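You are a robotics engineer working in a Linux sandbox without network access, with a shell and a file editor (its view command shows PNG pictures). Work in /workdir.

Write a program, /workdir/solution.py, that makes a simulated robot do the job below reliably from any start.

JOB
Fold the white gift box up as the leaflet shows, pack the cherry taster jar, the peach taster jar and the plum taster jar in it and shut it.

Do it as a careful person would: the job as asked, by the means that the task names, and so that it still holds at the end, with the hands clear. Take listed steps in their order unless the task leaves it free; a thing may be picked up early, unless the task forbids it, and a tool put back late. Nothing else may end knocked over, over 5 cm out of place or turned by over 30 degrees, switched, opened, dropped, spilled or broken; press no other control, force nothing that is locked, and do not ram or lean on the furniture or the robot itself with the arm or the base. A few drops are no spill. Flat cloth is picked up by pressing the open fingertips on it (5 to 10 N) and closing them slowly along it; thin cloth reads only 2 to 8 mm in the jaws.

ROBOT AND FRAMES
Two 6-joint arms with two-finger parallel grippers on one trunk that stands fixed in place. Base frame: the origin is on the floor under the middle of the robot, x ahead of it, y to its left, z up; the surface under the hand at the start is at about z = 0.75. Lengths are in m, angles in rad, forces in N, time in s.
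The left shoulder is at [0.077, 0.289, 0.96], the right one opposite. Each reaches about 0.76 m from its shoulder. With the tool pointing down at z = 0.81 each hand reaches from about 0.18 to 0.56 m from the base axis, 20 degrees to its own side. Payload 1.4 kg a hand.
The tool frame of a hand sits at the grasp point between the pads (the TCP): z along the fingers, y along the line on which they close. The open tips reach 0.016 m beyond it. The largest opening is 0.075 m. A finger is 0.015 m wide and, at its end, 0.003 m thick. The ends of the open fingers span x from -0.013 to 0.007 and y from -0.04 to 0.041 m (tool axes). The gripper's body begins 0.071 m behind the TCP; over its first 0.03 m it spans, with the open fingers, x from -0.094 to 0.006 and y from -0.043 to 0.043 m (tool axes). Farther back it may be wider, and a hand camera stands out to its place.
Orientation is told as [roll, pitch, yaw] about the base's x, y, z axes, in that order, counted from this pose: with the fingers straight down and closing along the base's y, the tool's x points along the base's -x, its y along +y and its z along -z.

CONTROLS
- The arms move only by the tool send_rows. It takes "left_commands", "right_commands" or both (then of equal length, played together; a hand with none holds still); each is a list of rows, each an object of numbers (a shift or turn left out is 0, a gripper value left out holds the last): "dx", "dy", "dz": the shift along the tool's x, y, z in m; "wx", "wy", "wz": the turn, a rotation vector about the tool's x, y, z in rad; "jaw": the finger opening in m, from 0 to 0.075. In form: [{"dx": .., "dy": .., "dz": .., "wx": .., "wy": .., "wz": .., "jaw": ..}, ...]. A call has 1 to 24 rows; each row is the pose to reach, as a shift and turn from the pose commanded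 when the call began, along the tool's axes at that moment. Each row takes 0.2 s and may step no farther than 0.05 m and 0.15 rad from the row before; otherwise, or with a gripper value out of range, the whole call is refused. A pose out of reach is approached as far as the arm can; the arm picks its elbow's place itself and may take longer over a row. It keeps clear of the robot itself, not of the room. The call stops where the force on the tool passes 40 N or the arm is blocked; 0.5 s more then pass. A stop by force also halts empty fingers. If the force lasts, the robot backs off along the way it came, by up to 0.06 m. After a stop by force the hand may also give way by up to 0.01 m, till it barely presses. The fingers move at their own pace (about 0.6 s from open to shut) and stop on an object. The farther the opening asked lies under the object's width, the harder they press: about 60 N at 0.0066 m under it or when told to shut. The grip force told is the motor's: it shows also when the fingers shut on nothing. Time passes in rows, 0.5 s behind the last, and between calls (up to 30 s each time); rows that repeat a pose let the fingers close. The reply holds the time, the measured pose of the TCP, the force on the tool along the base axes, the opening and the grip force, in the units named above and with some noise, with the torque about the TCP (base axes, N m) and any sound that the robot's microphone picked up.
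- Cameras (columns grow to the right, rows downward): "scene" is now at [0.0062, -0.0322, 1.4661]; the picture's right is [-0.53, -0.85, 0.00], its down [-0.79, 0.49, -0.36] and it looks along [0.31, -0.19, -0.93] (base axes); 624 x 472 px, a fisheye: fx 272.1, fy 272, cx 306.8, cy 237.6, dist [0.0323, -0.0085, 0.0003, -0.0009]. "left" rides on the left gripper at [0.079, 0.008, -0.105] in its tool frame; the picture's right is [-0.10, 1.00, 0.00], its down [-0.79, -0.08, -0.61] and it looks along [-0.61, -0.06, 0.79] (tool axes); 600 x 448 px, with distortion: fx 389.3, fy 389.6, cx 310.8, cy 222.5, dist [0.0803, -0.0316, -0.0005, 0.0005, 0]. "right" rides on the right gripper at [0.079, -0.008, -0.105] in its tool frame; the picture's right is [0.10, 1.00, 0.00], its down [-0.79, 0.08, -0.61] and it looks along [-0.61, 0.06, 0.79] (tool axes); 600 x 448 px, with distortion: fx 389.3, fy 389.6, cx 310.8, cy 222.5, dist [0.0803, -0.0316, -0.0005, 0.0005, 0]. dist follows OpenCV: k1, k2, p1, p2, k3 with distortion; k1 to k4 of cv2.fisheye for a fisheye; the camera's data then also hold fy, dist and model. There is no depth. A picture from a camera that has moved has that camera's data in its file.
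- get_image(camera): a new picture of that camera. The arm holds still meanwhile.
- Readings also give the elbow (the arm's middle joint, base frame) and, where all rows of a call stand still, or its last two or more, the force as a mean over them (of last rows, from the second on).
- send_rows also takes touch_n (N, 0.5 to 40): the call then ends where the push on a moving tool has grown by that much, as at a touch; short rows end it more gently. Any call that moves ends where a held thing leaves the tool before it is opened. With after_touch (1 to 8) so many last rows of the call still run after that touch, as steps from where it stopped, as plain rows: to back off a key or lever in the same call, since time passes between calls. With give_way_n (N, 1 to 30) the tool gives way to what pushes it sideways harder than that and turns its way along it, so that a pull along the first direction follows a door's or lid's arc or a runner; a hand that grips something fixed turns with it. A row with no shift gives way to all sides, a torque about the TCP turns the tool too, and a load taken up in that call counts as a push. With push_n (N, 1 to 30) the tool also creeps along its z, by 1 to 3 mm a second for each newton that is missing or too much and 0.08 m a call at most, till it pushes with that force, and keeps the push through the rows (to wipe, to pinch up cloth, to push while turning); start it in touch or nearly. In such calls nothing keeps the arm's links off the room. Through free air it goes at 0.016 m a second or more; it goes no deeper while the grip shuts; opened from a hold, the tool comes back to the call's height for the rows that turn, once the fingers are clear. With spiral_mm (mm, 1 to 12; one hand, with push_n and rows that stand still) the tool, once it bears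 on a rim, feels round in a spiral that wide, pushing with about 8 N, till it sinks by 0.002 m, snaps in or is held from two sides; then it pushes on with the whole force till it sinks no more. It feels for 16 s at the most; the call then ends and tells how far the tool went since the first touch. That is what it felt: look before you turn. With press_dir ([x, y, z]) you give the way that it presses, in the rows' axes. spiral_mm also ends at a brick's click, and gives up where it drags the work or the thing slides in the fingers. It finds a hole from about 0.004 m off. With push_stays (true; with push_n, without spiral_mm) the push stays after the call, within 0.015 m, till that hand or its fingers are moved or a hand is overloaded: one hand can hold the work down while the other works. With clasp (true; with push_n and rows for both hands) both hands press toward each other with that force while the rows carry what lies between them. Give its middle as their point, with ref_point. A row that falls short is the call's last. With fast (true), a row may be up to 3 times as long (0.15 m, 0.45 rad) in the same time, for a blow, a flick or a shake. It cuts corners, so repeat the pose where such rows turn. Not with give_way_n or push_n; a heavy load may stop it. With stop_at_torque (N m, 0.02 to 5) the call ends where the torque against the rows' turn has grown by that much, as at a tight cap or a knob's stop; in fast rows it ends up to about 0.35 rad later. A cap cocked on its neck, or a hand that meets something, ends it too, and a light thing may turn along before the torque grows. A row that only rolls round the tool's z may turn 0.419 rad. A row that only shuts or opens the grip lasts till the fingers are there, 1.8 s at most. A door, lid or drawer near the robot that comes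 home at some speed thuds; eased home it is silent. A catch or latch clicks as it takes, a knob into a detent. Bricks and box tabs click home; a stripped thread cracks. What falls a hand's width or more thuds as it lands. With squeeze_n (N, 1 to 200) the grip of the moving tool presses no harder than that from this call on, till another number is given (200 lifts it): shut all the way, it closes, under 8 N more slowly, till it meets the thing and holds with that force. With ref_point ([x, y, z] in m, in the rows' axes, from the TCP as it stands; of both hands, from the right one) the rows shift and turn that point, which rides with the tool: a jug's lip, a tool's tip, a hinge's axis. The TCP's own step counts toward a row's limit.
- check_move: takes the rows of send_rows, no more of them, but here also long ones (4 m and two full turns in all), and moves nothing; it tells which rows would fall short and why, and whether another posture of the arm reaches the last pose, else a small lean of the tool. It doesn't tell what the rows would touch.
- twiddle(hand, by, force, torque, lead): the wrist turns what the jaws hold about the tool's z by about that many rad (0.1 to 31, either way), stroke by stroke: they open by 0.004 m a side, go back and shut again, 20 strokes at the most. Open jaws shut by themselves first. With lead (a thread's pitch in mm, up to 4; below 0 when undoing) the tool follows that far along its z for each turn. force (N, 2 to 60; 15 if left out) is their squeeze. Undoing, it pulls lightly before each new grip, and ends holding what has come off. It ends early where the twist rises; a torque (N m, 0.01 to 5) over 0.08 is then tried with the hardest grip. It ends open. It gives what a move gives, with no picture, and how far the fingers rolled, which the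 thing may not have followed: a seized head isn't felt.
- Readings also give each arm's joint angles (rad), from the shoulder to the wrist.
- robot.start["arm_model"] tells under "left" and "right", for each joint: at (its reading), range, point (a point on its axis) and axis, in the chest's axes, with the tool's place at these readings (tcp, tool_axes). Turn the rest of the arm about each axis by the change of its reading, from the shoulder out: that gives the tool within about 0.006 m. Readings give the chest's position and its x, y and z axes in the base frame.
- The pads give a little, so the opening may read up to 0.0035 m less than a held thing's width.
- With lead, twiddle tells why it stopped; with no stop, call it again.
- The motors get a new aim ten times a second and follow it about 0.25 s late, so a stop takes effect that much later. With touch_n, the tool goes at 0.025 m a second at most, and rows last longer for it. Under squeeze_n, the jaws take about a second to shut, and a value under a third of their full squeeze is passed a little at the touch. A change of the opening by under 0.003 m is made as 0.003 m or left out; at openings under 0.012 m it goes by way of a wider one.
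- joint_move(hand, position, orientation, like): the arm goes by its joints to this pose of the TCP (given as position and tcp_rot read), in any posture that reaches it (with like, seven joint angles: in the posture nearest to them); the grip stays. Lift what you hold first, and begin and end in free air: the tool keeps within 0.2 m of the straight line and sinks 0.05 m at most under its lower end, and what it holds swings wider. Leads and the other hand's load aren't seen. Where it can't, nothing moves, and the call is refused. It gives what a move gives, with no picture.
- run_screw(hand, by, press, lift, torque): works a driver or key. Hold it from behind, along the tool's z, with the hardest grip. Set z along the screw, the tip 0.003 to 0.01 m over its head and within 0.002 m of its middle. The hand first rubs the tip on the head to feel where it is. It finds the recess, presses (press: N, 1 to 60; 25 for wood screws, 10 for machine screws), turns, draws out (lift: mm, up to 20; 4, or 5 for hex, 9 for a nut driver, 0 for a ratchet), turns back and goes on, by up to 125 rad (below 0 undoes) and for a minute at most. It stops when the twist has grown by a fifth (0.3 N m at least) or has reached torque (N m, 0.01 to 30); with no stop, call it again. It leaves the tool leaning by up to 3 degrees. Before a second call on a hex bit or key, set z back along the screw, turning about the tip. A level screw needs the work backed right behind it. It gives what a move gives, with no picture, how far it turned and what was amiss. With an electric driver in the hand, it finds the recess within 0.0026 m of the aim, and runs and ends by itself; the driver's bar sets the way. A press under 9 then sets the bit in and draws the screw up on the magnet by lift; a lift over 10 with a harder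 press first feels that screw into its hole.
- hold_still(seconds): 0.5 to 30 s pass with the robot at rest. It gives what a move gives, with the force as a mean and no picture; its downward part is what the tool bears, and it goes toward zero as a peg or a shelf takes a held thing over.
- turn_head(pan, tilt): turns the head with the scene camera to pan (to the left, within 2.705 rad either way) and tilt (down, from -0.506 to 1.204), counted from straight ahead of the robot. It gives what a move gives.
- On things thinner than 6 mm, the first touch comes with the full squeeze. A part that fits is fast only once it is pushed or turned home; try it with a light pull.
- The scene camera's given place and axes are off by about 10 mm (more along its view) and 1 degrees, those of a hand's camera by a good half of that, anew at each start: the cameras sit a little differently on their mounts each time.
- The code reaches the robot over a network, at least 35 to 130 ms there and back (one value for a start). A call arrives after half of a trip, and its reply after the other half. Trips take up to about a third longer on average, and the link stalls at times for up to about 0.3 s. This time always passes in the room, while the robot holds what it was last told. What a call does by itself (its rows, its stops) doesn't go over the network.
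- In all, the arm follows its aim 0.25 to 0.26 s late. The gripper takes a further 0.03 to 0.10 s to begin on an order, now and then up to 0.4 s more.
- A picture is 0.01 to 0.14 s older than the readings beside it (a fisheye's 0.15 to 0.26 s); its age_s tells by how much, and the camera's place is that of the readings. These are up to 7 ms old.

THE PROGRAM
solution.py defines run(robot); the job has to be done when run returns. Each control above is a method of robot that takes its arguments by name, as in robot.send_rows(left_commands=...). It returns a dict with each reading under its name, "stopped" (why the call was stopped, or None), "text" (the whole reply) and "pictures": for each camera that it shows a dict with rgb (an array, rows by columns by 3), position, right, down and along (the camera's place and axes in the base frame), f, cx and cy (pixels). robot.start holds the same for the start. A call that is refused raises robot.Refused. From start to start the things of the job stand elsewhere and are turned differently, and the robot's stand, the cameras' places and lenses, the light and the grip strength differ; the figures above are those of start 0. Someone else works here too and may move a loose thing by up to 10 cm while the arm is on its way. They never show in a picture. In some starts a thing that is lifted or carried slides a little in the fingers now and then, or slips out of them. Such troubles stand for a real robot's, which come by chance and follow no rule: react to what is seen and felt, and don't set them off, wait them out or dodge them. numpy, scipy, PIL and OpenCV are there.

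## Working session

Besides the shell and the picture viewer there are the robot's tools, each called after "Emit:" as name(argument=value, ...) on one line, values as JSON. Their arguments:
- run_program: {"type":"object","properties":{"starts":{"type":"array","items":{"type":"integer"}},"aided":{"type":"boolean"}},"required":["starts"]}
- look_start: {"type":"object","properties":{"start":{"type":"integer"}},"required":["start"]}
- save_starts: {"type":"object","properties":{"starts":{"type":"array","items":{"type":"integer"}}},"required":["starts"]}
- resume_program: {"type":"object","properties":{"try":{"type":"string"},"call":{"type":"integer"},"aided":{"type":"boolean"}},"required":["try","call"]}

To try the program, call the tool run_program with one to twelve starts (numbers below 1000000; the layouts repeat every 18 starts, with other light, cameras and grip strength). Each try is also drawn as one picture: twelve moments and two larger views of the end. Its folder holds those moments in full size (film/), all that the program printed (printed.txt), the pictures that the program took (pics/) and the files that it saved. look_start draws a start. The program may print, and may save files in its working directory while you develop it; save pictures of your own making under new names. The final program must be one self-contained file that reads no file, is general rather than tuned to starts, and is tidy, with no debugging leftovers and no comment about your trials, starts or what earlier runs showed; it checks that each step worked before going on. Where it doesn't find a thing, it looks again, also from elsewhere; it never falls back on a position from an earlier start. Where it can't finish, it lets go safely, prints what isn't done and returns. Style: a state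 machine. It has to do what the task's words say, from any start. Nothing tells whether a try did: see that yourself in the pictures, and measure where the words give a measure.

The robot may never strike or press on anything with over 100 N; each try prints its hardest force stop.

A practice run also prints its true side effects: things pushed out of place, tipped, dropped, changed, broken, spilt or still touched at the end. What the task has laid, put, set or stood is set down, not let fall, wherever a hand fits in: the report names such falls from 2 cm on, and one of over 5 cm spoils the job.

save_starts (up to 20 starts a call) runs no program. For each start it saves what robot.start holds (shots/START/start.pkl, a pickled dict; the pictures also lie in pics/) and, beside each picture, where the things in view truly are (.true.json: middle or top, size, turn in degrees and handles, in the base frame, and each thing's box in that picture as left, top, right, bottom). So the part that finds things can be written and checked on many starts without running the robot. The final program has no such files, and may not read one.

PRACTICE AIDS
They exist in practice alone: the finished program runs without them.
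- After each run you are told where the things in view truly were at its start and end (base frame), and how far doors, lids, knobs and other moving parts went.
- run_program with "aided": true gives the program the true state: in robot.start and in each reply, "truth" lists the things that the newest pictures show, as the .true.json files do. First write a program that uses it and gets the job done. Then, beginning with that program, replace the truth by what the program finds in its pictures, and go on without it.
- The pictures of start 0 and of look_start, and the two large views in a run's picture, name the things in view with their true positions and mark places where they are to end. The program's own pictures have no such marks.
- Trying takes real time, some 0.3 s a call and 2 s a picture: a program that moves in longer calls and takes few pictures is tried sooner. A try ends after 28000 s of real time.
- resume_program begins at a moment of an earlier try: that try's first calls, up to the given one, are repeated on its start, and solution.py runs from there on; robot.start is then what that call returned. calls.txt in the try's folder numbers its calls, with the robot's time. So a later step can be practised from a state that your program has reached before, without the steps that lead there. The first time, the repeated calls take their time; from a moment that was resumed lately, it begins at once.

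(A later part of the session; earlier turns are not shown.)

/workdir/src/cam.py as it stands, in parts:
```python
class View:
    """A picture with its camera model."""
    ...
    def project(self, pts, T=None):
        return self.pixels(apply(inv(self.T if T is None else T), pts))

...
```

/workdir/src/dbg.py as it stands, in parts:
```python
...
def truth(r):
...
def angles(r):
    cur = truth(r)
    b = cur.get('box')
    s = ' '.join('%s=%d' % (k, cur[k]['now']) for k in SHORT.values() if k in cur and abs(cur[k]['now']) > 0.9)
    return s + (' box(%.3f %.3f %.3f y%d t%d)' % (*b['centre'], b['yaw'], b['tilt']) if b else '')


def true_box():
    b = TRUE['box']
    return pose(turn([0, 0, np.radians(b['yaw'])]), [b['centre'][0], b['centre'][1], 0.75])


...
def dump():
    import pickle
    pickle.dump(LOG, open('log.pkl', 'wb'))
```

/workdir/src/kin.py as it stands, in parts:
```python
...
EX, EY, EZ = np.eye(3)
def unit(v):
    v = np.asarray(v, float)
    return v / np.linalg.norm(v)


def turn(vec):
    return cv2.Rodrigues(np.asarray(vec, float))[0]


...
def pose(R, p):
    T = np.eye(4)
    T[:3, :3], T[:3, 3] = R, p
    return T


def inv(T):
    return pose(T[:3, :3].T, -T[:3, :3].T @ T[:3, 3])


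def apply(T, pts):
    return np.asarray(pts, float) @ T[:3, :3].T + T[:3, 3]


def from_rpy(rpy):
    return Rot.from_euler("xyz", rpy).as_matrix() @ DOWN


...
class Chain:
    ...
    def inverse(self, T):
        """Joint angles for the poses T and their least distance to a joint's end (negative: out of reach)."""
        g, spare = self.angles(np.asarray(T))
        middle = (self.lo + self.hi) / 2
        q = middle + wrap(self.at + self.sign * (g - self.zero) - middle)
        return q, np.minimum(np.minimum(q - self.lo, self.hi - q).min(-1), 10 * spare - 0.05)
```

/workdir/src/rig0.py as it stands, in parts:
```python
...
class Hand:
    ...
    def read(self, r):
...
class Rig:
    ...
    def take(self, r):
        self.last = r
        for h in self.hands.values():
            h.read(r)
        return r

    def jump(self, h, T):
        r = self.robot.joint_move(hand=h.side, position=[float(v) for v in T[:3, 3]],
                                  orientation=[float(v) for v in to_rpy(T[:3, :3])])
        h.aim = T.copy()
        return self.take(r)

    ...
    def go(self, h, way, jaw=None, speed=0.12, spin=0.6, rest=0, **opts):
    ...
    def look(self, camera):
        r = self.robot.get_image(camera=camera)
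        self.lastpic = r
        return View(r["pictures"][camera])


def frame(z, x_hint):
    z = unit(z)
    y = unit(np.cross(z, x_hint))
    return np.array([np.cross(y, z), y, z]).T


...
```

View /workdir/view/a.png

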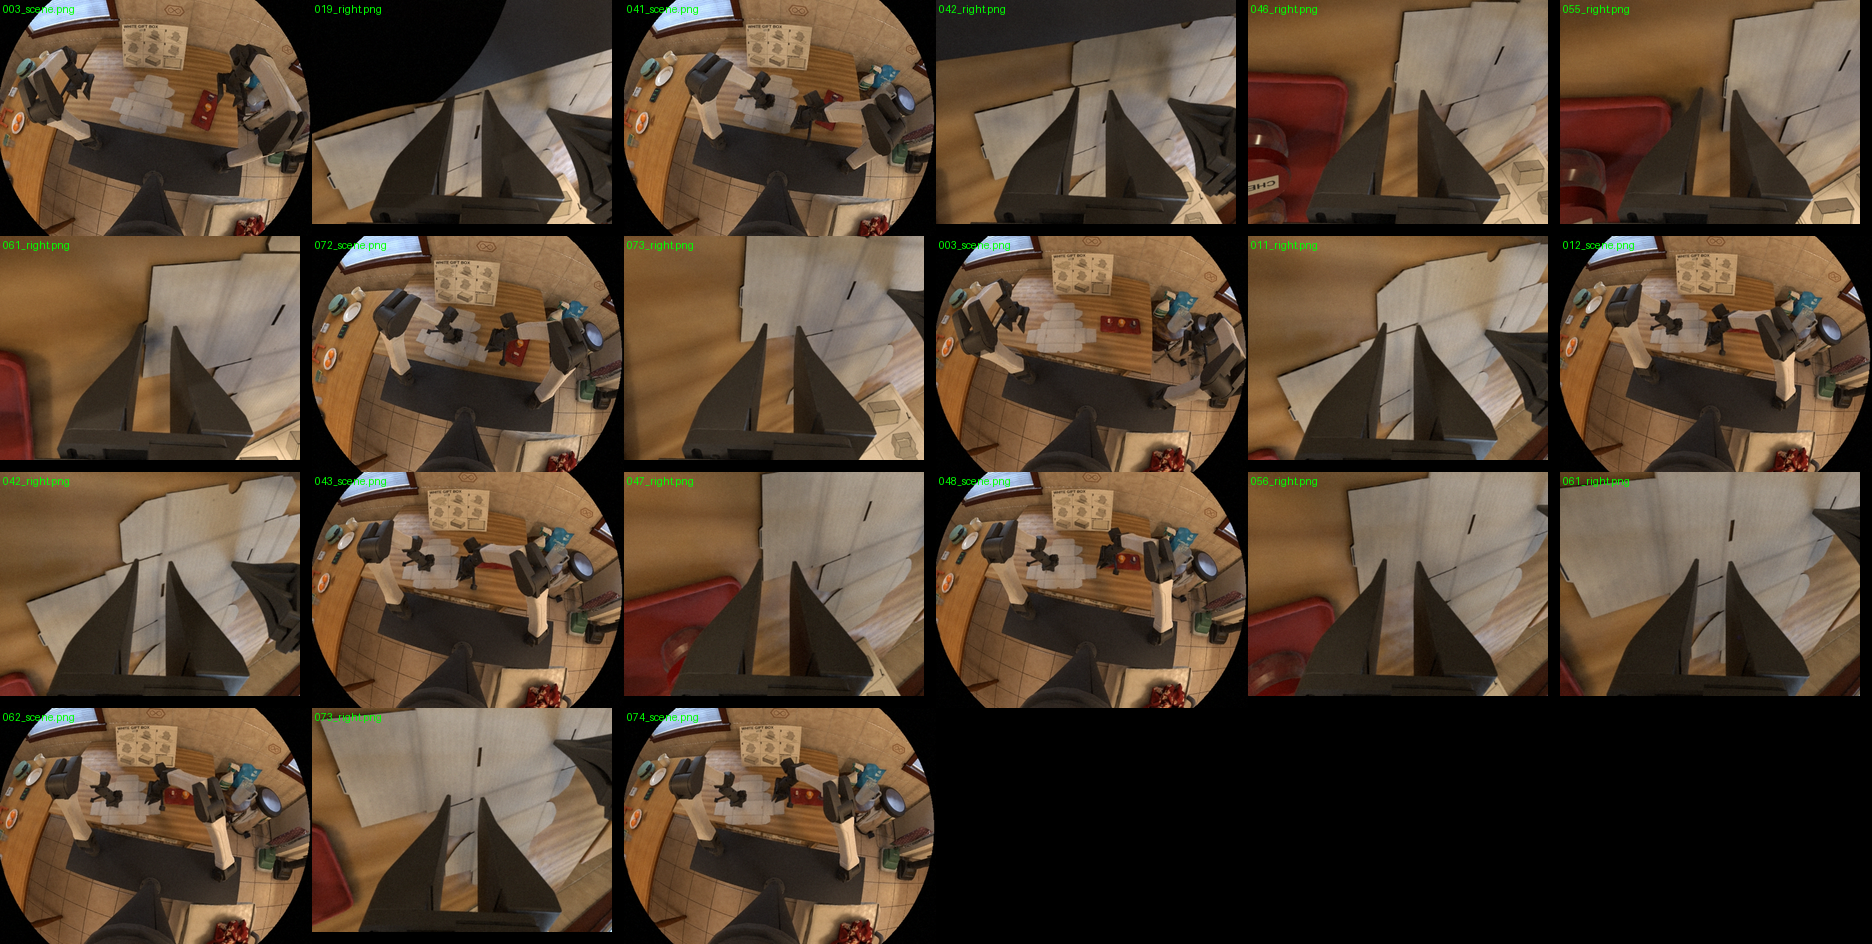

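```bash
cd /workdir && cat > src/geo.py <<'E'


MM = 0.001
TABLE = 0.75
CARD = 3 * MM


class Panel:
    """One panel of the flat blank: its outline, and the crease that joins it to its parent."""

    def __init__(self, name, parent, pivot, out, outline, creases):
        self.name, self.parent = name, parent
        self.pivot = np.r_[np.array(pivot) * MM, CARD / 2]
        self.out = np.r_[out, 0.0]
        self.axis = np.cross(self.out, EZ)
        self.outline = np.array(outline, float) * MM
        self.creases = creases
        hull = cv2.convexHull(self.outline.astype(np.float32))[:, 0].astype(float)
        along = np.roll(hull, -1, 0) - hull
        self.normals = np.c_[along[:, 1], -along[:, 0]] / np.linalg.norm(along, axis=1, keepdims=True)
        self.offsets = (self.normals * hull).sum(1)

    def beyond(self, pts):
        """How far points of the flat frame lie outside the outline."""
        return (pts[..., :2] @ self.normals.T - self.offsets).max(-1)


def make_panels():
    """The mailer's blank; x runs along the front wall, y toward the lid, sizes in millimetres."""
    def both(half):
        return half + [(-x, y) for x, y in half[::-1]]

    def flip(outline, sx, sy=1):
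        return [(sx * x, sy * y) for x, y in outline]

    ear = [(90.5, 54.3), (133, 54.3), (137.2, 58.5), (137.2, 94.4), (112.3, 108.7), (90.5, 110.3)]
    wing = [(82.5, 114.5), (90, 116), (99, 119.5), (108, 125.3), (117, 133.5), (125, 143.5), (133.7, 156.5),
            (133.7, 186.8), (82.5, 205)]
    inner = [(160.8, -48.7), (219.8, -45.7), (219.8, -9), (222.8, -9), (222.8, 9), (219.8, 9), (219.8, 45.7), (160.8, 48.7)]
    notch = [(90.5, -51.5), (90.5, -112.4), (10.5, -112.4), (7.4, -105), (0.1, -101.9)]
    tuck = [(77.4, 211.4), (77.4, 245.5), (74.6, 256), (66.9, 263.7), (56.4, 266.5)]
    panels = [Panel("floor", None, (0, 0), (1, 0), both([(93.3, -51.5), (93.3, 51.5)]), (0, 1, 2, 3)),
              Panel("front", "floor", (0, -51.5), (0, -1), both(notch), (0, 8, 9)),
              Panel("back", "floor", (0, 51.5), (0, 1), both([(90.5, 51.5), (90.5, 112.4)]), (0, 1, 2, 3)),
              Panel("lid", "back", (0, 112.4), (0, 1), both([(82.5, 112.4), (82.5, 211.4)]), (0, 1, 2, 3)),
              Panel("tuck", "lid", (0, 211.4), (0, 1), both(tuck), (9,))]
    for s in (1, -1):
        out = (s, 0)
        panels += [
            Panel(("front ear", s), "front", (89.6 * s, 0), out, flip(ear, s, -1), (5,)),
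            Panel(("back ear", s), "back", (89.6 * s, 0), out, flip(ear, s), (5,)),
            Panel(("wing", s), "lid", (81.6 * s, 0), out, flip(wing, s), (8,)),
            Panel(("outer", s), "floor", (93.3 * s, 0), out,
                  flip([(93.3, -52.8), (154.3, -52.8), (154.3, 52.8), (93.3, 52.8)], s), (1, 3)),
            Panel(("top", s), ("outer", s), (154.3 * s, 0), out,
                  flip([(154.3, -49), (160.8, -49), (160.8, 49), (154.3, 49)], s), (1, 3)),
            Panel(("inner", s), ("top", s), (160.8 * s, 0), out, flip(inner, s), (7,))]
    return panels


PANELS = make_panels()
INDEX = {p.name: i for i, p in enumerate(PANELS)}


class Box:
    """The pose of the box's floor and the angle of every crease."""

    def __init__(self, T, angles=None):
        self.T = T
        self.angles = np.zeros(len(PANELS)) if angles is None else np.array(angles, float)

    def __getitem__(self, name):
        return np.degrees(self.angles[INDEX[name]])

    def folded(self, changes, T=None):
        box = Box(self.T if T is None else T, self.angles)
        for name, degrees in changes.items():
            box.angles[INDEX[name]] = np.radians(degrees)
        return box

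    def frames(self):
        """For each panel, the transform from the flat blank to the base frame."""
        frames = [self.T]
        for p, a in zip(PANELS[1:], self.angles[1:]):
            R = turn(p.axis * a)
            frames.append(frames[INDEX[p.parent]] @ pose(R, p.pivot - R @ p.pivot))
        return np.array(frames)

    def distances(self, pts):
        """Distance of points from each panel, along a new last axis."""
        out = []
        for p, F in zip(PANELS, self.frames()):
            flat = (pts - F[:3, 3]) @ F[:3, :3]
            out.append(np.hypot(np.maximum(p.beyond(flat), 0), flat[..., 2] - CARD / 2) - CARD / 2)
        return np.stack(out, -1)


FINGER = np.array([(-3.5, 13.5, 2), (3.5, 13.5, 2), (-9, 6, 2.5), (3.5, 6, 2.5), (-17, -3, 3), (-7, -3, 3), (3, -3, 3),
                   (-26, -13, 4), (-12, -13, 4), (2, -13, 4), (-36, -24, 6), (-18, -24, 6), (0, -24, 6),
                   (-54, -37, 8), (-36, -37, 8), (-19, -37, 8), (-2, -37, 8),
                   (-80, -52, 11), (-56, -52, 11), (-30, -52, 11), (-5, -52, 11)]) * MM
BODY = np.array([(x, y, z, 20) for x in (-75, -44, -13) for y in (-25, 0, 25) for z in (-72, -88)]
                + [(-44, 0, -120, 34), (-44, 0, -160, 36), (15, 0, -100, 12), (45, 0, -108, 12), (82, 0, -110, 22)]) * MM


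def hand_balls(jaw):
    """Balls (x, y, z, radius) that fill a hand, in its tool frame."""
    x, z, r = FINGER.T
    return np.vstack([np.c_[x, s * (jaw / 2 + r), z, r] for s in (1, -1)] + [BODY])
E
cat > src/track.py <<'E'


def edge_samples(step=5 * MM):
    """Points along the panels' outlines: panel, place, outward normal and whether the edge is cut."""
    rows = []
    for k, p in enumerate(PANELS):
        corners = p.outline
        sense = np.sign(cv2.contourArea(corners.astype(np.float32), True))
        for i, (a, b) in enumerate(zip(corners, np.roll(corners, -1, 0))):
            length = np.linalg.norm(b - a)
            n = int(length / step + 0.2)
            for t in (np.arange(n) + 0.5) / max(n, 1):
                rows.append((k, *(a + t * (b - a)), *(sense * np.array([b[1] - a[1], a[0] - b[0]]) / length), i not in p.creases))
    rows = np.array(rows, float)
    return rows[:, 0].astype(int), rows[:, 1:3], rows[:, 3:5], rows[:, 5] > 0


def lineage():
    """Which creases move which panel."""
    moves = np.zeros((len(PANELS), len(PANELS)), bool)
    for k, p in enumerate(PANELS[1:], 1):
        moves[k] = moves[INDEX[p.parent]]
        moves[k, k] = True
    return moves


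EDGE_PANEL, EDGE_POINT, EDGE_NORMAL, EDGE_CUT = edge_samples()
MOVES = lineage()


def first_hit(frames, eye, pts):
    """For rays from the eye through points: the nearest panel met, and how far along (1 is at the point)."""
    nearest, which = np.full(len(pts), np.inf), np.full(len(pts), -1)
    for k, (p, F) in enumerate(zip(PANELS, frames)):
        origin, rays = (eye - F[:3, 3]) @ F[:3, :3], (pts - eye) @ F[:3, :3]
        level = CARD if origin[2] > CARD / 2 else 0.0
        t = (level - origin[2]) / np.where(abs(rays[:, 2]) < 1e-9, 1e-9, rays[:, 2])
        hit = (t > 0) & (t < nearest) & (p.beyond(origin + rays * t[:, None]) < 0)
        nearest[hit], which[hit] = t[hit], k
    return nearest, which


def visible_edges(box, view, T):
    """The edge points that a camera at T should show: panel, place, outward direction, and contrast class."""
    frames = box.frames()
    eye = T[:3, 3]
    R, p = frames[EDGE_PANEL, :3, :3], frames[EDGE_PANEL, :3, 3]
    height = ((eye - p) * R[:, :, 2]).sum(1) - CARD / 2
    X = np.einsum("nij,nj->ni", R, np.c_[EDGE_POINT, CARD * (height > 0)]) + p
    N = np.einsum("nij,nj->ni", R[:, :, :2], EDGE_NORMAL)
    to_eye = eye - X
    distance = np.linalg.norm(to_eye, axis=1)
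    px = view.project(X, T)
    ok = (px > 4).all(1) & (px < view.size - 5).all(1) & (to_eye @ T[:3, 2] < -0.5 * distance * (not view.fisheye) - 0.02)
    ok[ok] = first_hit(frames, eye, X[ok] - N[ok] * 0.3 * MM)[0] > 1 - 2.5 * MM / distance[ok]
    k, X, N, cut, distance, height = EDGE_PANEL[ok], X[ok], N[ok], EDGE_CUT[ok], distance[ok], height[ok]
    facing = ((eye - X) * N).sum(1) / distance
    sideways = N + (X - eye) / distance[:, None] * facing[:, None]
    sideways /= np.linalg.norm(sideways, axis=1, keepdims=True) + 1e-9
    behind = first_hit(frames, eye, X + sideways * 2.5 * MM)[1]
    broad = abs(height) / distance > 0.15
    strong = broad & ((behind < 0) | (cut & (facing > 0.3)))
    return k[strong], X[strong], N[strong], np.cross(frames[k[strong], :3, 2], N[strong])


class Sight:
    """A picture made ready for finding the card's edges."""

    def __init__(self, view):
        self.view = view
        rgb = cv2.GaussianBlur(view.rgb.astype(np.float32), (0, 0), 0.7)
        self.pale = np.log(rgb[..., 2] + 12)
        dark = (view.rgb.max(2) < 70).astype(np.uint8)
        dark = cv2.erode(cv2.dilate(dark, np.ones((3, 3))), np.ones((9, 9)))
        self.hidden = cv2.dilate(dark, np.ones((15, 15))).astype(np.float32)

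    def profiles(self, px, normals, offsets):
        """How much each place along the normals looks like the end of a white face."""
        at = (px[:, None] + normals[:, None] * offsets[:, None]).astype(np.float32)
        step = normals[:, None].astype(np.float32) * 0.8
        grab = lambda img, p: cv2.remap(img, p[..., 0], p[..., 1], cv2.INTER_LINEAR, borderMode=cv2.BORDER_REPLICATE)
        drop = grab(self.pale, at - step) - grab(self.pale, at + step)
        peak = (drop >= np.roll(drop, 1, 1)) & (drop > np.roll(drop, -1, 1))
        peak[:, [0, -1]] = False
        return np.clip((drop - 0.05) / 0.15, 0, 1) * peak * (grab(self.hidden, at) < 0.5)


def skew_rows(G, X):
    """Rows of the Jacobian for a small turn about the origin and a shift."""
    return np.c_[np.cross(X, G), G]


def fit(box, sights, cameras, pose_sd, angle_sd, camera_sd, reach=(24, 12, 6, 3, 2)):
    """Fit the box and the cameras' poses to the edges in some pictures, each held to its prior by a spread."""
    n = len(PANELS)
    sd = np.r_[pose_sd, angle_sd, np.concatenate(camera_sd)] + 1e-7
    x = np.zeros(len(sd))
    centre = box.T[:3, 3]

    def state(x):
        moved = Box(pose(turn(x[:3]) @ box.T[:3, :3], centre + x[3:6]), box.angles + x[6:6 + n])
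        return moved, [pose(turn(c[:3]) @ T[:3, :3], T[:3, 3] + c[3:]) for T, c in zip(cameras, x[6 + n:].reshape(-1, 6))]

    for span in reach:
        now, eyes = state(x)
        frames = now.frames()
        pivots = np.array([apply(F, p.pivot) for F, p in zip(frames, PANELS)])
        axes = np.array([F[:3, :3] @ p.axis for F, p in zip(frames, PANELS)])
        offsets = np.arange(-2 * span - 1, 2 * span + 1.1, 0.25 if span < 4 else 0.5)
        rows, votes, panels = [], [], []
        for i, (sight, T) in enumerate(zip(sights, eyes)):
            k, X, N, along = visible_edges(now, sight.view, T)
            if not len(k):
                continue
            px = sight.view.project(X, T)
            D = np.stack([sight.view.project(X + e * 1e-4, T) - px for e in np.eye(3)], -1) / 1e-4
            tangent = np.einsum("nij,nj->ni", D, along)
            normals = np.c_[tangent[:, 1], -tangent[:, 0]] / (np.linalg.norm(tangent, axis=1, keepdims=True) + 1e-9)
            G = np.einsum("ni,nij->nj", normals, D)
            sign = np.sign((G * N).sum(1))[:, None]
            normals, G = normals * sign, G * sign
            J = np.zeros((len(k), len(x)))
            J[:, :6] = skew_rows(G, X - now.T[:3, 3])
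            J[:, 6:6 + n] = (np.cross(axes[None], X[:, None] - pivots[None]) * G[:, None]).sum(2) * MOVES[k]
            J[:, 6 + n + 6 * i:12 + n + 6 * i] = -skew_rows(G, X - T[:3, 3])
            seen = sight.hidden[px[:, 1].astype(int), px[:, 0].astype(int)] < 0.5
            rows.append(J[seen] * sd)
            votes.append(sight.profiles(px, normals, offsets)[seen])
            panels.append(k[seen])
        if not rows:
            return None
        J, V, k = np.vstack(rows), np.vstack(votes), np.concatenate(panels)
        step = np.zeros(len(x))
        for width in span * np.array([1, 1, 0.8, 0.6, 0.5, 0.4, 0.4]):
            w = V * np.exp(-0.5 * ((offsets - (J @ step)[:, None]) / width) ** 2)
            total = w.sum(1)
            weight = total / (total + 0.15) / (1.5 ** 2 + width ** 2)
            H = (J.T * weight) @ J + np.eye(len(x))
            step = np.linalg.solve(H, J.T @ (weight * (w @ offsets) / (total + 1e-9)) - x / sd)
        x = x + step * sd
    now, eyes = state(x)
    matched = total > 0.3
    return Fit(now, eyes, np.sqrt(np.diag(np.linalg.inv(H))) * sd, np.bincount(k, minlength=n), np.bincount(k[matched], minlength=n))


class Fit:
    def __init__(self, box, cameras, sd, expected, found):
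        self.box, self.cameras, self.sd, self.expected, self.found = box, cameras, sd, expected, found
        self.share = found.sum() / max(expected.sum(), 1)
E
cat > tools/common.py <<'E'
import sys,pickle,json,glob,os
for _f in ('kin','cam','geo','track'): exec(open(f'/workdir/src/{_f}.py').read())
np.set_printoptions(precision=3,suppress=True,linewidth=200)
def start(s): return pickle.load(open(f'/workdir/shots/{s}/start.pkl','rb'))
from PIL import Image
def loadpic(f):
    d=json.load(open(f.replace('.png','.json'))); d['rgb']=np.array(Image.open(f).convert('RGB')); return View(d)
def save(img,f='view/a.png'): Image.fromarray(img).save('/workdir/'+f)
def tile(ims,cols=3,scale=1):
    h=max(i.shape[0] for i in ims); w=max(i.shape[1] for i in ims); cols=min(cols,len(ims))
    M=np.zeros((h*((len(ims)+cols-1)//cols),w*cols,3),np.uint8)
    for i,im in enumerate(ims): M[h*(i//cols):h*(i//cols)+im.shape[0],w*(i%cols):w*(i%cols)+im.shape[1]]=im
    return M if scale==1 else cv2.resize(M,None,fx=scale,fy=scale,interpolation=cv2.INTER_AREA if scale<1 else cv2.INTER_CUBIC)
def overlay(v,box,T,im=None,col=(0,255,0),text=''):
    im=v.rgb.copy() if im is None else im
    k,X=visible_edges(box,v,T)[:2]
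    if len(k):
        for p in v.project(X,T): cv2.circle(im,(int(round(p[0]*4)),int(round(p[1]*4))),4,col,-1,cv2.LINE_AA,2)
    cv2.putText(im,text,(3,14),0,0.5,(255,255,0),1)
    return im
E
cat > exp/e11.py <<'E'
def run(robot):
    import pickle
    rig=Rig(robot); L,R=rig.left,rig.right
    rig.take(robot.turn_head(pan=0.2,tilt=1.2))
    truth(robot.start); B=true_box()
    rng=np.random.default_rng(1); data=[]
    park={L:pose(from_rpy([0,0,0]),[0.24,0.45,0.98]),R:pose(from_rpy([0,0,0]),[0.24,-0.45,0.98])}
    for h in (R,L): rig.jump(h,park[h])
    data.append(dict(side='scene',view=rig.look('scene').__dict__))
    for h in (L,R):
        n=0
        while n<16:
            z=unit([rng.uniform(-0.3,0.9),rng.uniform(-0.9,0.9),-1]); yaw=rng.uniform(-1.7,1.7)
            RR=frame(z,[-np.cos(yaw),-np.sin(yaw),0])
            T=at(RR,B[:3,3]+[rng.uniform(-.1,.12),rng.uniform(-.2,.2),rng.uniform(0.05,0.16)])
            b=hand_balls(0.075); X=apply(T,b[:,:3])
            if h.chain.inverse(T)[1]<0.1 or (X[:,2]-b[:,3]).min()<0.81 or (X[:,0]-b[:,3]).min()<0.18 or X[:,0].max()>0.58: continue
            eye=apply(T,[0.079,0,-0.105]); d=T[:3,:3]@[-0.45,0,0.89]; hit=apply(inv(B),eye+d*(0.75-eye[2])/d[2])
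            if abs(hit[0])>0.2 or not -0.12<hit[1]<0.2: continue
            try: rig.jump(h,T)
            except robot.Refused as e: print(e); continue
            rig.go(h,T,jaw=[0.075,0.0,0.03,0.075][n%4],rest=2)
            v=rig.look(h.side); n+=1
            data.append(dict(side=h.side,view=v.__dict__,q=h.q.copy(),now=h.now.copy(),aim=h.aim.copy(),gap=h.gap))
        rig.jump(h,park[h])
    truth(rig.lastpic)
    pickle.dump(dict(B=B,B1=true_box(),data=data,start={k:v for k,v in robot.start.items() if k!='pictures'}),open('cal.pkl','wb'))
E
cat > mk.sh <<'E'
#!/bin/bash
cd /workdir; cat src/kin.py src/cam.py src/geo.py src/track.py src/rig0.py src/dbg.py "$@" > solution.py; python3 -m py_compile solution.py
E
./mk.sh exp/e11.py
```

```text
(no output)
```

Emit:
run_program(starts=[15,1,14,2], aided=true)

```text
start 15: the program ran to its end; ended at 101 s after 102 calls; force stops 0; side effects: none; picture: runs/020_start15/film.png
truly, at the start (base frame, m): white gift box middle [0.421, 0.098, 0.751], turned -106.0 degrees; cherry taster jar middle [0.325, -0.253, 0.773], turned -69.0 degrees; white gift box inside top [0.425, 0.097, 0.753], turned -106.0 degrees; peach taster jar middle [0.4, -0.225, 0.773], turned -69.0 degrees; plum taster jar middle [0.475, -0.196, 0.773], turned -69.0 degrees; white gift box right front ear middle [0.312, 0.013, 0.751], turned to -0.0 degrees (shut 90.0, open 0.0); taster jar tray middle [0.4, -0.225, 0.755], turned -69.0 degrees; white gift box front wall middle [0.342, 0.121, 0.751], turned to 0.0 degrees (shut 90.0, open 0.0); white gift box right inner wall middle [0.367, -0.085, 0.751], turned to -0.0 degrees (shut 90.0, open 0.0); white gift box right outer wall middle [0.386, -0.021, 0.751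], turned to -0.0 degrees (shut 90.0, open 0.0); white gift box right wall top middle [0.376, -0.053, 0.751], turned to -0.0 degrees (shut 90.0, open 0.0); white gift box right back ear middle [0.466, -0.033, 0.751], turned to 0.0 degrees (shut 90.0, open 0.0); white gift box left front ear middle [0.375, 0.229, 0.751], turned to -0.0 degrees (shut 90.0, open 0.0); white gift box back wall middle [0.5, 0.075, 0.751], turned to -0.0 degrees (shut 90.0, open 0.0); white gift box left outer wall middle [0.456, 0.217, 0.751], turned to -0.0 degrees (shut 90.0, open 0.0); white gift box right lid wing middle [0.547, -0.048, 0.751], turned to 0.0 degrees (shut 90.0, open 0.0)
truly, at the end (base frame, m): white gift box middle [0.421, 0.098, 0.751], turned -106.0 degrees; cherry taster jar middle [0.325, -0.253, 0.773], turned -69.0 degrees; white gift box inside top [0.425, 0.097, 0.753], turned -106.0 degrees; peach taster jar middle [0.4, -0.225, 0.773], turned -69.0 degrees; plum taster jar middle [0.475, -0.196, 0.773], turned -69.0 degrees; white gift box left front ear middle [0.375, 0.229, 0.751], turned to -0.0 degrees (shut 90.0, open 0.0); taster jar tray middle [0.4, -0.225, 0.755], turned -69.0 degrees; white gift box left inner wall middle [0.474, 0.281, 0.751], turned to -0.0 degrees (shut 90.0, open 0.0); white gift box left wall top middle [0.465, 0.25, 0.751], turned to -0.0 degrees (shut 90.0, open 0.0); white gift box left outer wall middle [0.456, 0.217, 0.751], turned to -0.0 degrees (shut 90.0, open 0.0); white gift box front wall middle [0.342, 0.121, 0.751], turned to 0.0 degrees (shut 90.0, open 0.0)
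truly, parts that move: white gift box right front ear turns from 90 (shut) to 0 (open) degrees: -0 at the start, -0 to -0 on the way, -0 at the end; white gift box front wall turns from 90 (shut) to 0 (open) degrees: 0 at the start, 0 to 0 on the way, 0 at the end; white gift box right inner wall turns from 90 (shut) to 0 (open) degrees: -0 at the start, -0 to -0 on the way, -0 at the end; white gift box right outer wall turns from 90 (shut) to 0 (open) degrees: -0 at the start, -0 to -0 on the way, -0 at the end; white gift box right wall top turns from 90 (shut) to 0 (open) degrees: -0 at the start, -0 to -0 on the way, -0 at the end; white gift box right back ear turns from 90 (shut) to 0 (open) degrees: 0 at the start, 0 to 0 on the way, 0 at the end; white gift box left front ear turns from 90 (shut) to 0 (open) degrees: -0 at the start, -0 to -0 on the way, -0 at the end; white gift box back wall turns from 90 (shut) to 0 (open) degrees: -0 at the start, -0 to -0 on the way, -0 at the end

start 1: the program ran to its end; ended at 104 s after 102 calls; force stops 0; side effects: none; picture: runs/020_start1/film.png
truly, at the start (base frame, m): white gift box middle [0.388, 0.21, 0.751], turned -102.0 degrees; cherry taster jar middle [0.422, -0.252, 0.773], turned 51.0 degrees; white gift box inside top [0.392, 0.209, 0.753], turned -102.0 degrees; peach taster jar middle [0.359, -0.202, 0.773], turned 51.0 degrees; plum taster jar middle [0.297, -0.152, 0.773], turned 51.0 degrees; white gift box front wall middle [0.308, 0.226, 0.751], turned to 0.0 degrees (shut 90.0, open 0.0); white gift box right front ear middle [0.286, 0.116, 0.751], turned to -0.0 degrees (shut 90.0, open 0.0); white gift box right outer wall middle [0.363, 0.088, 0.751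], turned to -0.0 degrees (shut 90.0, open 0.0); white gift box back wall middle [0.468, 0.193, 0.751], turned to -0.0 degrees (shut 90.0, open 0.0); white gift box right wall top middle [0.356, 0.055, 0.751], turned to -0.0 degrees (shut 90.0, open 0.0); white gift box right back ear middle [0.444, 0.083, 0.751], turned to 0.0 degrees (shut 90.0, open 0.0); white gift box left front ear middle [0.332, 0.336, 0.751], turned to -0.0 degrees (shut 90.0, open 0.0); white gift box left outer wall middle [0.413, 0.331, 0.751], turned to -0.0 degrees (shut 90.0, open 0.0); white gift box right inner wall middle [0.349, 0.023, 0.751], turned to -0.0 degrees (shut 90.0, open 0.0); taster jar tray middle [0.359, -0.202, 0.755], turned 51.0 degrees; white gift box left back ear middle [0.489, 0.303, 0.751], turned to 0.0 degrees (shut 90.0, open 0.0)
truly, at the end (base frame, m): white gift box middle [0.388, 0.21, 0.751], turned -102.0 degrees; cherry taster jar middle [0.422, -0.252, 0.773], turned 51.0 degrees; white gift box inside top [0.392, 0.209, 0.753], turned -102.0 degrees; peach taster jar middle [0.359, -0.202, 0.773], turned 51.0 degrees; plum taster jar middle [0.297, -0.152, 0.773], turned 51.0 degrees; white gift box left front ear middle [0.332, 0.336, 0.751], turned to -0.0 degrees (shut 90.0, open 0.0); white gift box left inner wall middle [0.426, 0.396, 0.751], turned to -0.0 degrees (shut 90.0, open 0.0); white gift box left wall top middle [0.42, 0.364, 0.751], turned to -0.0 degrees (shut 90.0, open 0.0); white gift box left outer wall middle [0.413, 0.331, 0.751], turned to -0.0 degrees (shut 90.0, open 0.0); white gift box front wall middle [0.308, 0.226, 0.751], turned to 0.0 degrees (shut 90.0, open 0.0); taster jar tray middle [0.359, -0.202, 0.755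], turned 51.0 degrees; white gift box left back ear middle [0.489, 0.303, 0.751], turned to 0.0 degrees (shut 90.0, open 0.0); white gift box right front ear middle [0.286, 0.116, 0.751], turned to -0.0 degrees (shut 90.0, open 0.0); white gift box back wall middle [0.468, 0.193, 0.751], turned to -0.0 degrees (shut 90.0, open 0.0); white gift box left lid wing middle [0.568, 0.279, 0.751], turned to 0.0 degrees (shut 90.0, open 0.0); white gift box right outer wall middle [0.363, 0.088, 0.751], turned to -0.0 degrees (shut 90.0, open 0.0)
truly, parts that move: white gift box front wall turns from 90 (shut) to 0 (open) degrees: 0 at the start, 0 to 0 on the way, 0 at the end; white gift box right front ear turns from 90 (shut) to 0 (open) degrees: -0 at the start, -0 to -0 on the way, -0 at the end; white gift box right outer wall turns from 90 (shut) to 0 (open) degrees: -0 at the start, -0 to -0 on the way, -0 at the end; white gift box back wall turns from 90 (shut) to 0 (open) degrees: -0 at the start, -0 to -0 on the way, -0 at the end; white gift box right wall top turns from 90 (shut) to 0 (open) degrees: -0 at the start, -0 to -0 on the way, -0 at the end; white gift box right back ear turns from 90 (shut) to 0 (open) degrees: 0 at the start, 0 to 0 on the way, 0 at the end; white gift box left front ear turns from 90 (shut) to 0 (open) degrees: -0 at the start, -0 to -0 on the way, -0 at the end; white gift box left outer wall turns from 90 (shut) to 0 (open) degrees: -0 at the start, -0 to -0 on the way, -0 at the end

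start 14: the program ran to its end; ended at 104 s after 102 calls; force stops 0; side effects: none; picture: runs/020_start14/film.png
truly, at the start (base frame, m): white gift box middle [0.316, 0.113, 0.751], turned -94.0 degrees; cherry taster jar middle [0.324, -0.221, 0.773], turned -106.0 degrees; white gift box inside top [0.32, 0.113, 0.753], turned -94.0 degrees; peach taster jar middle [0.401, -0.243, 0.773], turned -106.0 degrees; plum taster jar middle [0.478, -0.265, 0.773], turned -106.0 degrees; white gift box front wall middle [0.235, 0.119, 0.751], turned to 0.0 degrees (shut 90.0, open 0.0); white gift box right front ear middle [0.227, 0.007, 0.751], turned to -0.0 degrees (shut 90.0, open 0.0); taster jar tray middle [0.401, -0.243, 0.755], turned -106.0 degrees; white gift box right outer wall middle [0.307, -0.011, 0.751], turned to -0.0 degrees (shut 90.0, open 0.0); white gift box back wall middle [0.398, 0.107, 0.751], turned to -0.0 degrees (shut 90.0, open 0.0); white gift box right wall top middle [0.304, -0.045, 0.751], turned to -0.0 degrees (shut 90.0, open 0.0); white gift box left front ear middle [0.244, 0.231, 0.751], turned to -0.0 degrees (shut 90.0, open 0.0); white gift box right back ear middle [0.388, -0.005, 0.751], turned to 0.0 degrees (shut 90.0, open 0.0); white gift box left outer wall middle [0.326, 0.237, 0.751], turned to -0.0 degrees (shut 90.0, open 0.0); white gift box right inner wall middle [0.302, -0.077, 0.751], turned to -0.0 degrees (shut 90.0, open 0.0); white gift box left wall top middle [0.328, 0.27, 0.751], turned to -0.0 degrees (shut 90.0, open 0.0)
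truly, at the end (base frame, m): white gift box middle [0.316, 0.113, 0.751], turned -94.0 degrees; cherry taster jar middle [0.324, -0.221, 0.773], turned -106.0 degrees; white gift box inside top [0.32, 0.113, 0.753], turned -94.0 degrees; peach taster jar middle [0.401, -0.243, 0.773], turned -106.0 degrees; plum taster jar middle [0.478, -0.265, 0.773], turned -106.0 degrees; white gift box left inner wall middle [0.331, 0.303, 0.751], turned to -0.0 degrees (shut 90.0, open 0.0); white gift box left wall top middle [0.328, 0.27, 0.751], turned to -0.0 degrees (shut 90.0, open 0.0); white gift box left front ear middle [0.244, 0.231, 0.751], turned to -0.0 degrees (shut 90.0, open 0.0); white gift box left outer wall middle [0.326, 0.237, 0.751], turned to -0.0 degrees (shut 90.0, open 0.0); taster jar tray middle [0.401, -0.243, 0.755], turned -106.0 degrees; white gift box left back ear middle [0.405, 0.219, 0.751], turned to 0.0 degrees (shut 90.0, open 0.0); white gift box front wall middle [0.235, 0.119, 0.751], turned to 0.0 degrees (shut 90.0, open 0.0); white gift box left lid wing middle [0.486, 0.204, 0.751], turned to 0.0 degrees (shut 90.0, open 0.0); white gift box back wall middle [0.398, 0.107, 0.751], turned to -0.0 degrees (shut 90.0, open 0.0); white gift box right inner wall middle [0.302, -0.077, 0.751], turned to -0.0 degrees (shut 90.0, open 0.0)
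truly, parts that move: white gift box front wall turns from 90 (shut) to 0 (open) degrees: 0 at the start, 0 to 0 on the way, 0 at the end; white gift box right front ear turns from 90 (shut) to 0 (open) degrees: -0 at the start, -0 to -0 on the way, -0 at the end; white gift box right outer wall turns from 90 (shut) to 0 (open) degrees: -0 at the start, -0 to -0 on the way, -0 at the end; white gift box back wall turns from 90 (shut) to 0 (open) degrees: -0 at the start, -0 to -0 on the way, -0 at the end; white gift box right wall top turns from 90 (shut) to 0 (open) degrees: -0 at the start, -0 to -0 on the way, -0 at the end; white gift box left front ear turns from 90 (shut) to 0 (open) degrees: -0 at the start, -0 to -0 on the way, -0 at the end; white gift box right back ear turns from 90 (shut) to 0 (open) degrees: 0 at the start, 0 to 0 on the way, 0 at the end; white gift box left outer wall turns from 90 (shut) to 0 (open) degrees: -0 at the start, -0 to -0 on the way, -0 at the end

start 2: the program ran to its end; ended at 101 s after 102 calls; force stops 0; side effects: none; picture: runs/020_start2/film.png
truly, at the start (base frame, m): white gift box middle [0.389, 0.171, 0.751], turned -64.0 degrees; cherry taster jar middle [0.385, -0.25, 0.773], turned -68.0 degrees; white gift box inside top [0.393, 0.173, 0.753], turned -64.0 degrees; peach taster jar middle [0.459, -0.22, 0.773], turned -68.0 degrees; plum taster jar middle [0.533, -0.189, 0.773], turned -68.0 degrees; white gift box front wall middle [0.315, 0.136, 0.751], turned to 0.0 degrees (shut 90.0, open 0.0); white gift box right front ear middle [0.365, 0.035, 0.751], turned to -0.0 degrees (shut 90.0, open 0.0); white gift box left front ear middle [0.267, 0.238, 0.751], turned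 to -0.0 degrees (shut 90.0, open 0.0); white gift box right outer wall middle [0.443, 0.06, 0.751], turned to -0.0 degrees (shut 90.0, open 0.0); white gift box left outer wall middle [0.335, 0.283, 0.751], turned to -0.0 degrees (shut 90.0, open 0.0); white gift box back wall middle [0.463, 0.207, 0.751], turned to -0.0 degrees (shut 90.0, open 0.0); white gift box right wall top middle [0.458, 0.029, 0.751], turned to -0.0 degrees (shut 90.0, open 0.0); white gift box left wall top middle [0.32, 0.313, 0.751], turned to -0.0 degrees (shut 90.0, open 0.0); white gift box right back ear middle [0.51, 0.105, 0.751], turned to 0.0 degrees (shut 90.0, open 0.0); white gift box right inner wall middle [0.472, 0.0, 0.751], turned to -0.0 degrees (shut 90.0, open 0.0); white gift box left back ear middle [0.412, 0.308, 0.751], turned to 0.0 degrees (shut 90.0, open 0.0)
truly, at the end (base frame, m): white gift box middle [0.389, 0.171, 0.751], turned -64.0 degrees; cherry taster jar middle [0.385, -0.25, 0.773], turned -68.0 degrees; white gift box inside top [0.393, 0.173, 0.753], turned -64.0 degrees; peach taster jar middle [0.459, -0.22, 0.773], turned -68.0 degrees; plum taster jar middle [0.533, -0.189, 0.773], turned -68.0 degrees; white gift box left inner wall middle [0.306, 0.343, 0.751], turned to -0.0 degrees (shut 90.0, open 0.0); white gift box left wall top middle [0.32, 0.313, 0.751], turned to -0.0 degrees (shut 90.0, open 0.0); white gift box left outer wall middle [0.335, 0.283, 0.751], turned to -0.0 degrees (shut 90.0, open 0.0); white gift box left front ear middle [0.267, 0.238, 0.751], turned to -0.0 degrees (shut 90.0, open 0.0); white gift box left back ear middle [0.412, 0.308, 0.751], turned to 0.0 degrees (shut 90.0, open 0.0); white gift box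 left lid wing middle [0.49, 0.336, 0.751], turned to 0.0 degrees (shut 90.0, open 0.0); white gift box front wall middle [0.315, 0.136, 0.751], turned to 0.0 degrees (shut 90.0, open 0.0); white gift box back wall middle [0.463, 0.207, 0.751], turned to -0.0 degrees (shut 90.0, open 0.0); taster jar tray middle [0.459, -0.22, 0.755], turned -68.0 degrees; white gift box lid middle [0.535, 0.242, 0.751], turned to -0.0 degrees (shut 90.0, open 0.0)
truly, parts that move: white gift box front wall turns from 90 (shut) to 0 (open) degrees: 0 at the start, 0 to 0 on the way, 0 at the end; white gift box right front ear turns from 90 (shut) to 0 (open) degrees: -0 at the start, -0 to -0 on the way, -0 at the end; white gift box left front ear turns from 90 (shut) to 0 (open) degrees: -0 at the start, -0 to -0 on the way, -0 at the end; white gift box right outer wall turns from 90 (shut) to 0 (open) degrees: -0 at the start, -0 to -0 on the way, -0 at the end; white gift box left outer wall turns from 90 (shut) to 0 (open) degrees: -0 at the start, -0 to -0 on the way, -0 at the end; white gift box back wall turns from 90 (shut) to 0 (open) degrees: -0 at the start, -0 to -0 on the way, -0 at the end; white gift box right wall top turns from 90 (shut) to 0 (open) degrees: -0 at the start, -0 to -0 on the way, -0 at the end; white gift box left wall top turns from 90 (shut) to 0 (open) degrees: -0 at the start, -0 to -0 on the way, -0 at the end
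```

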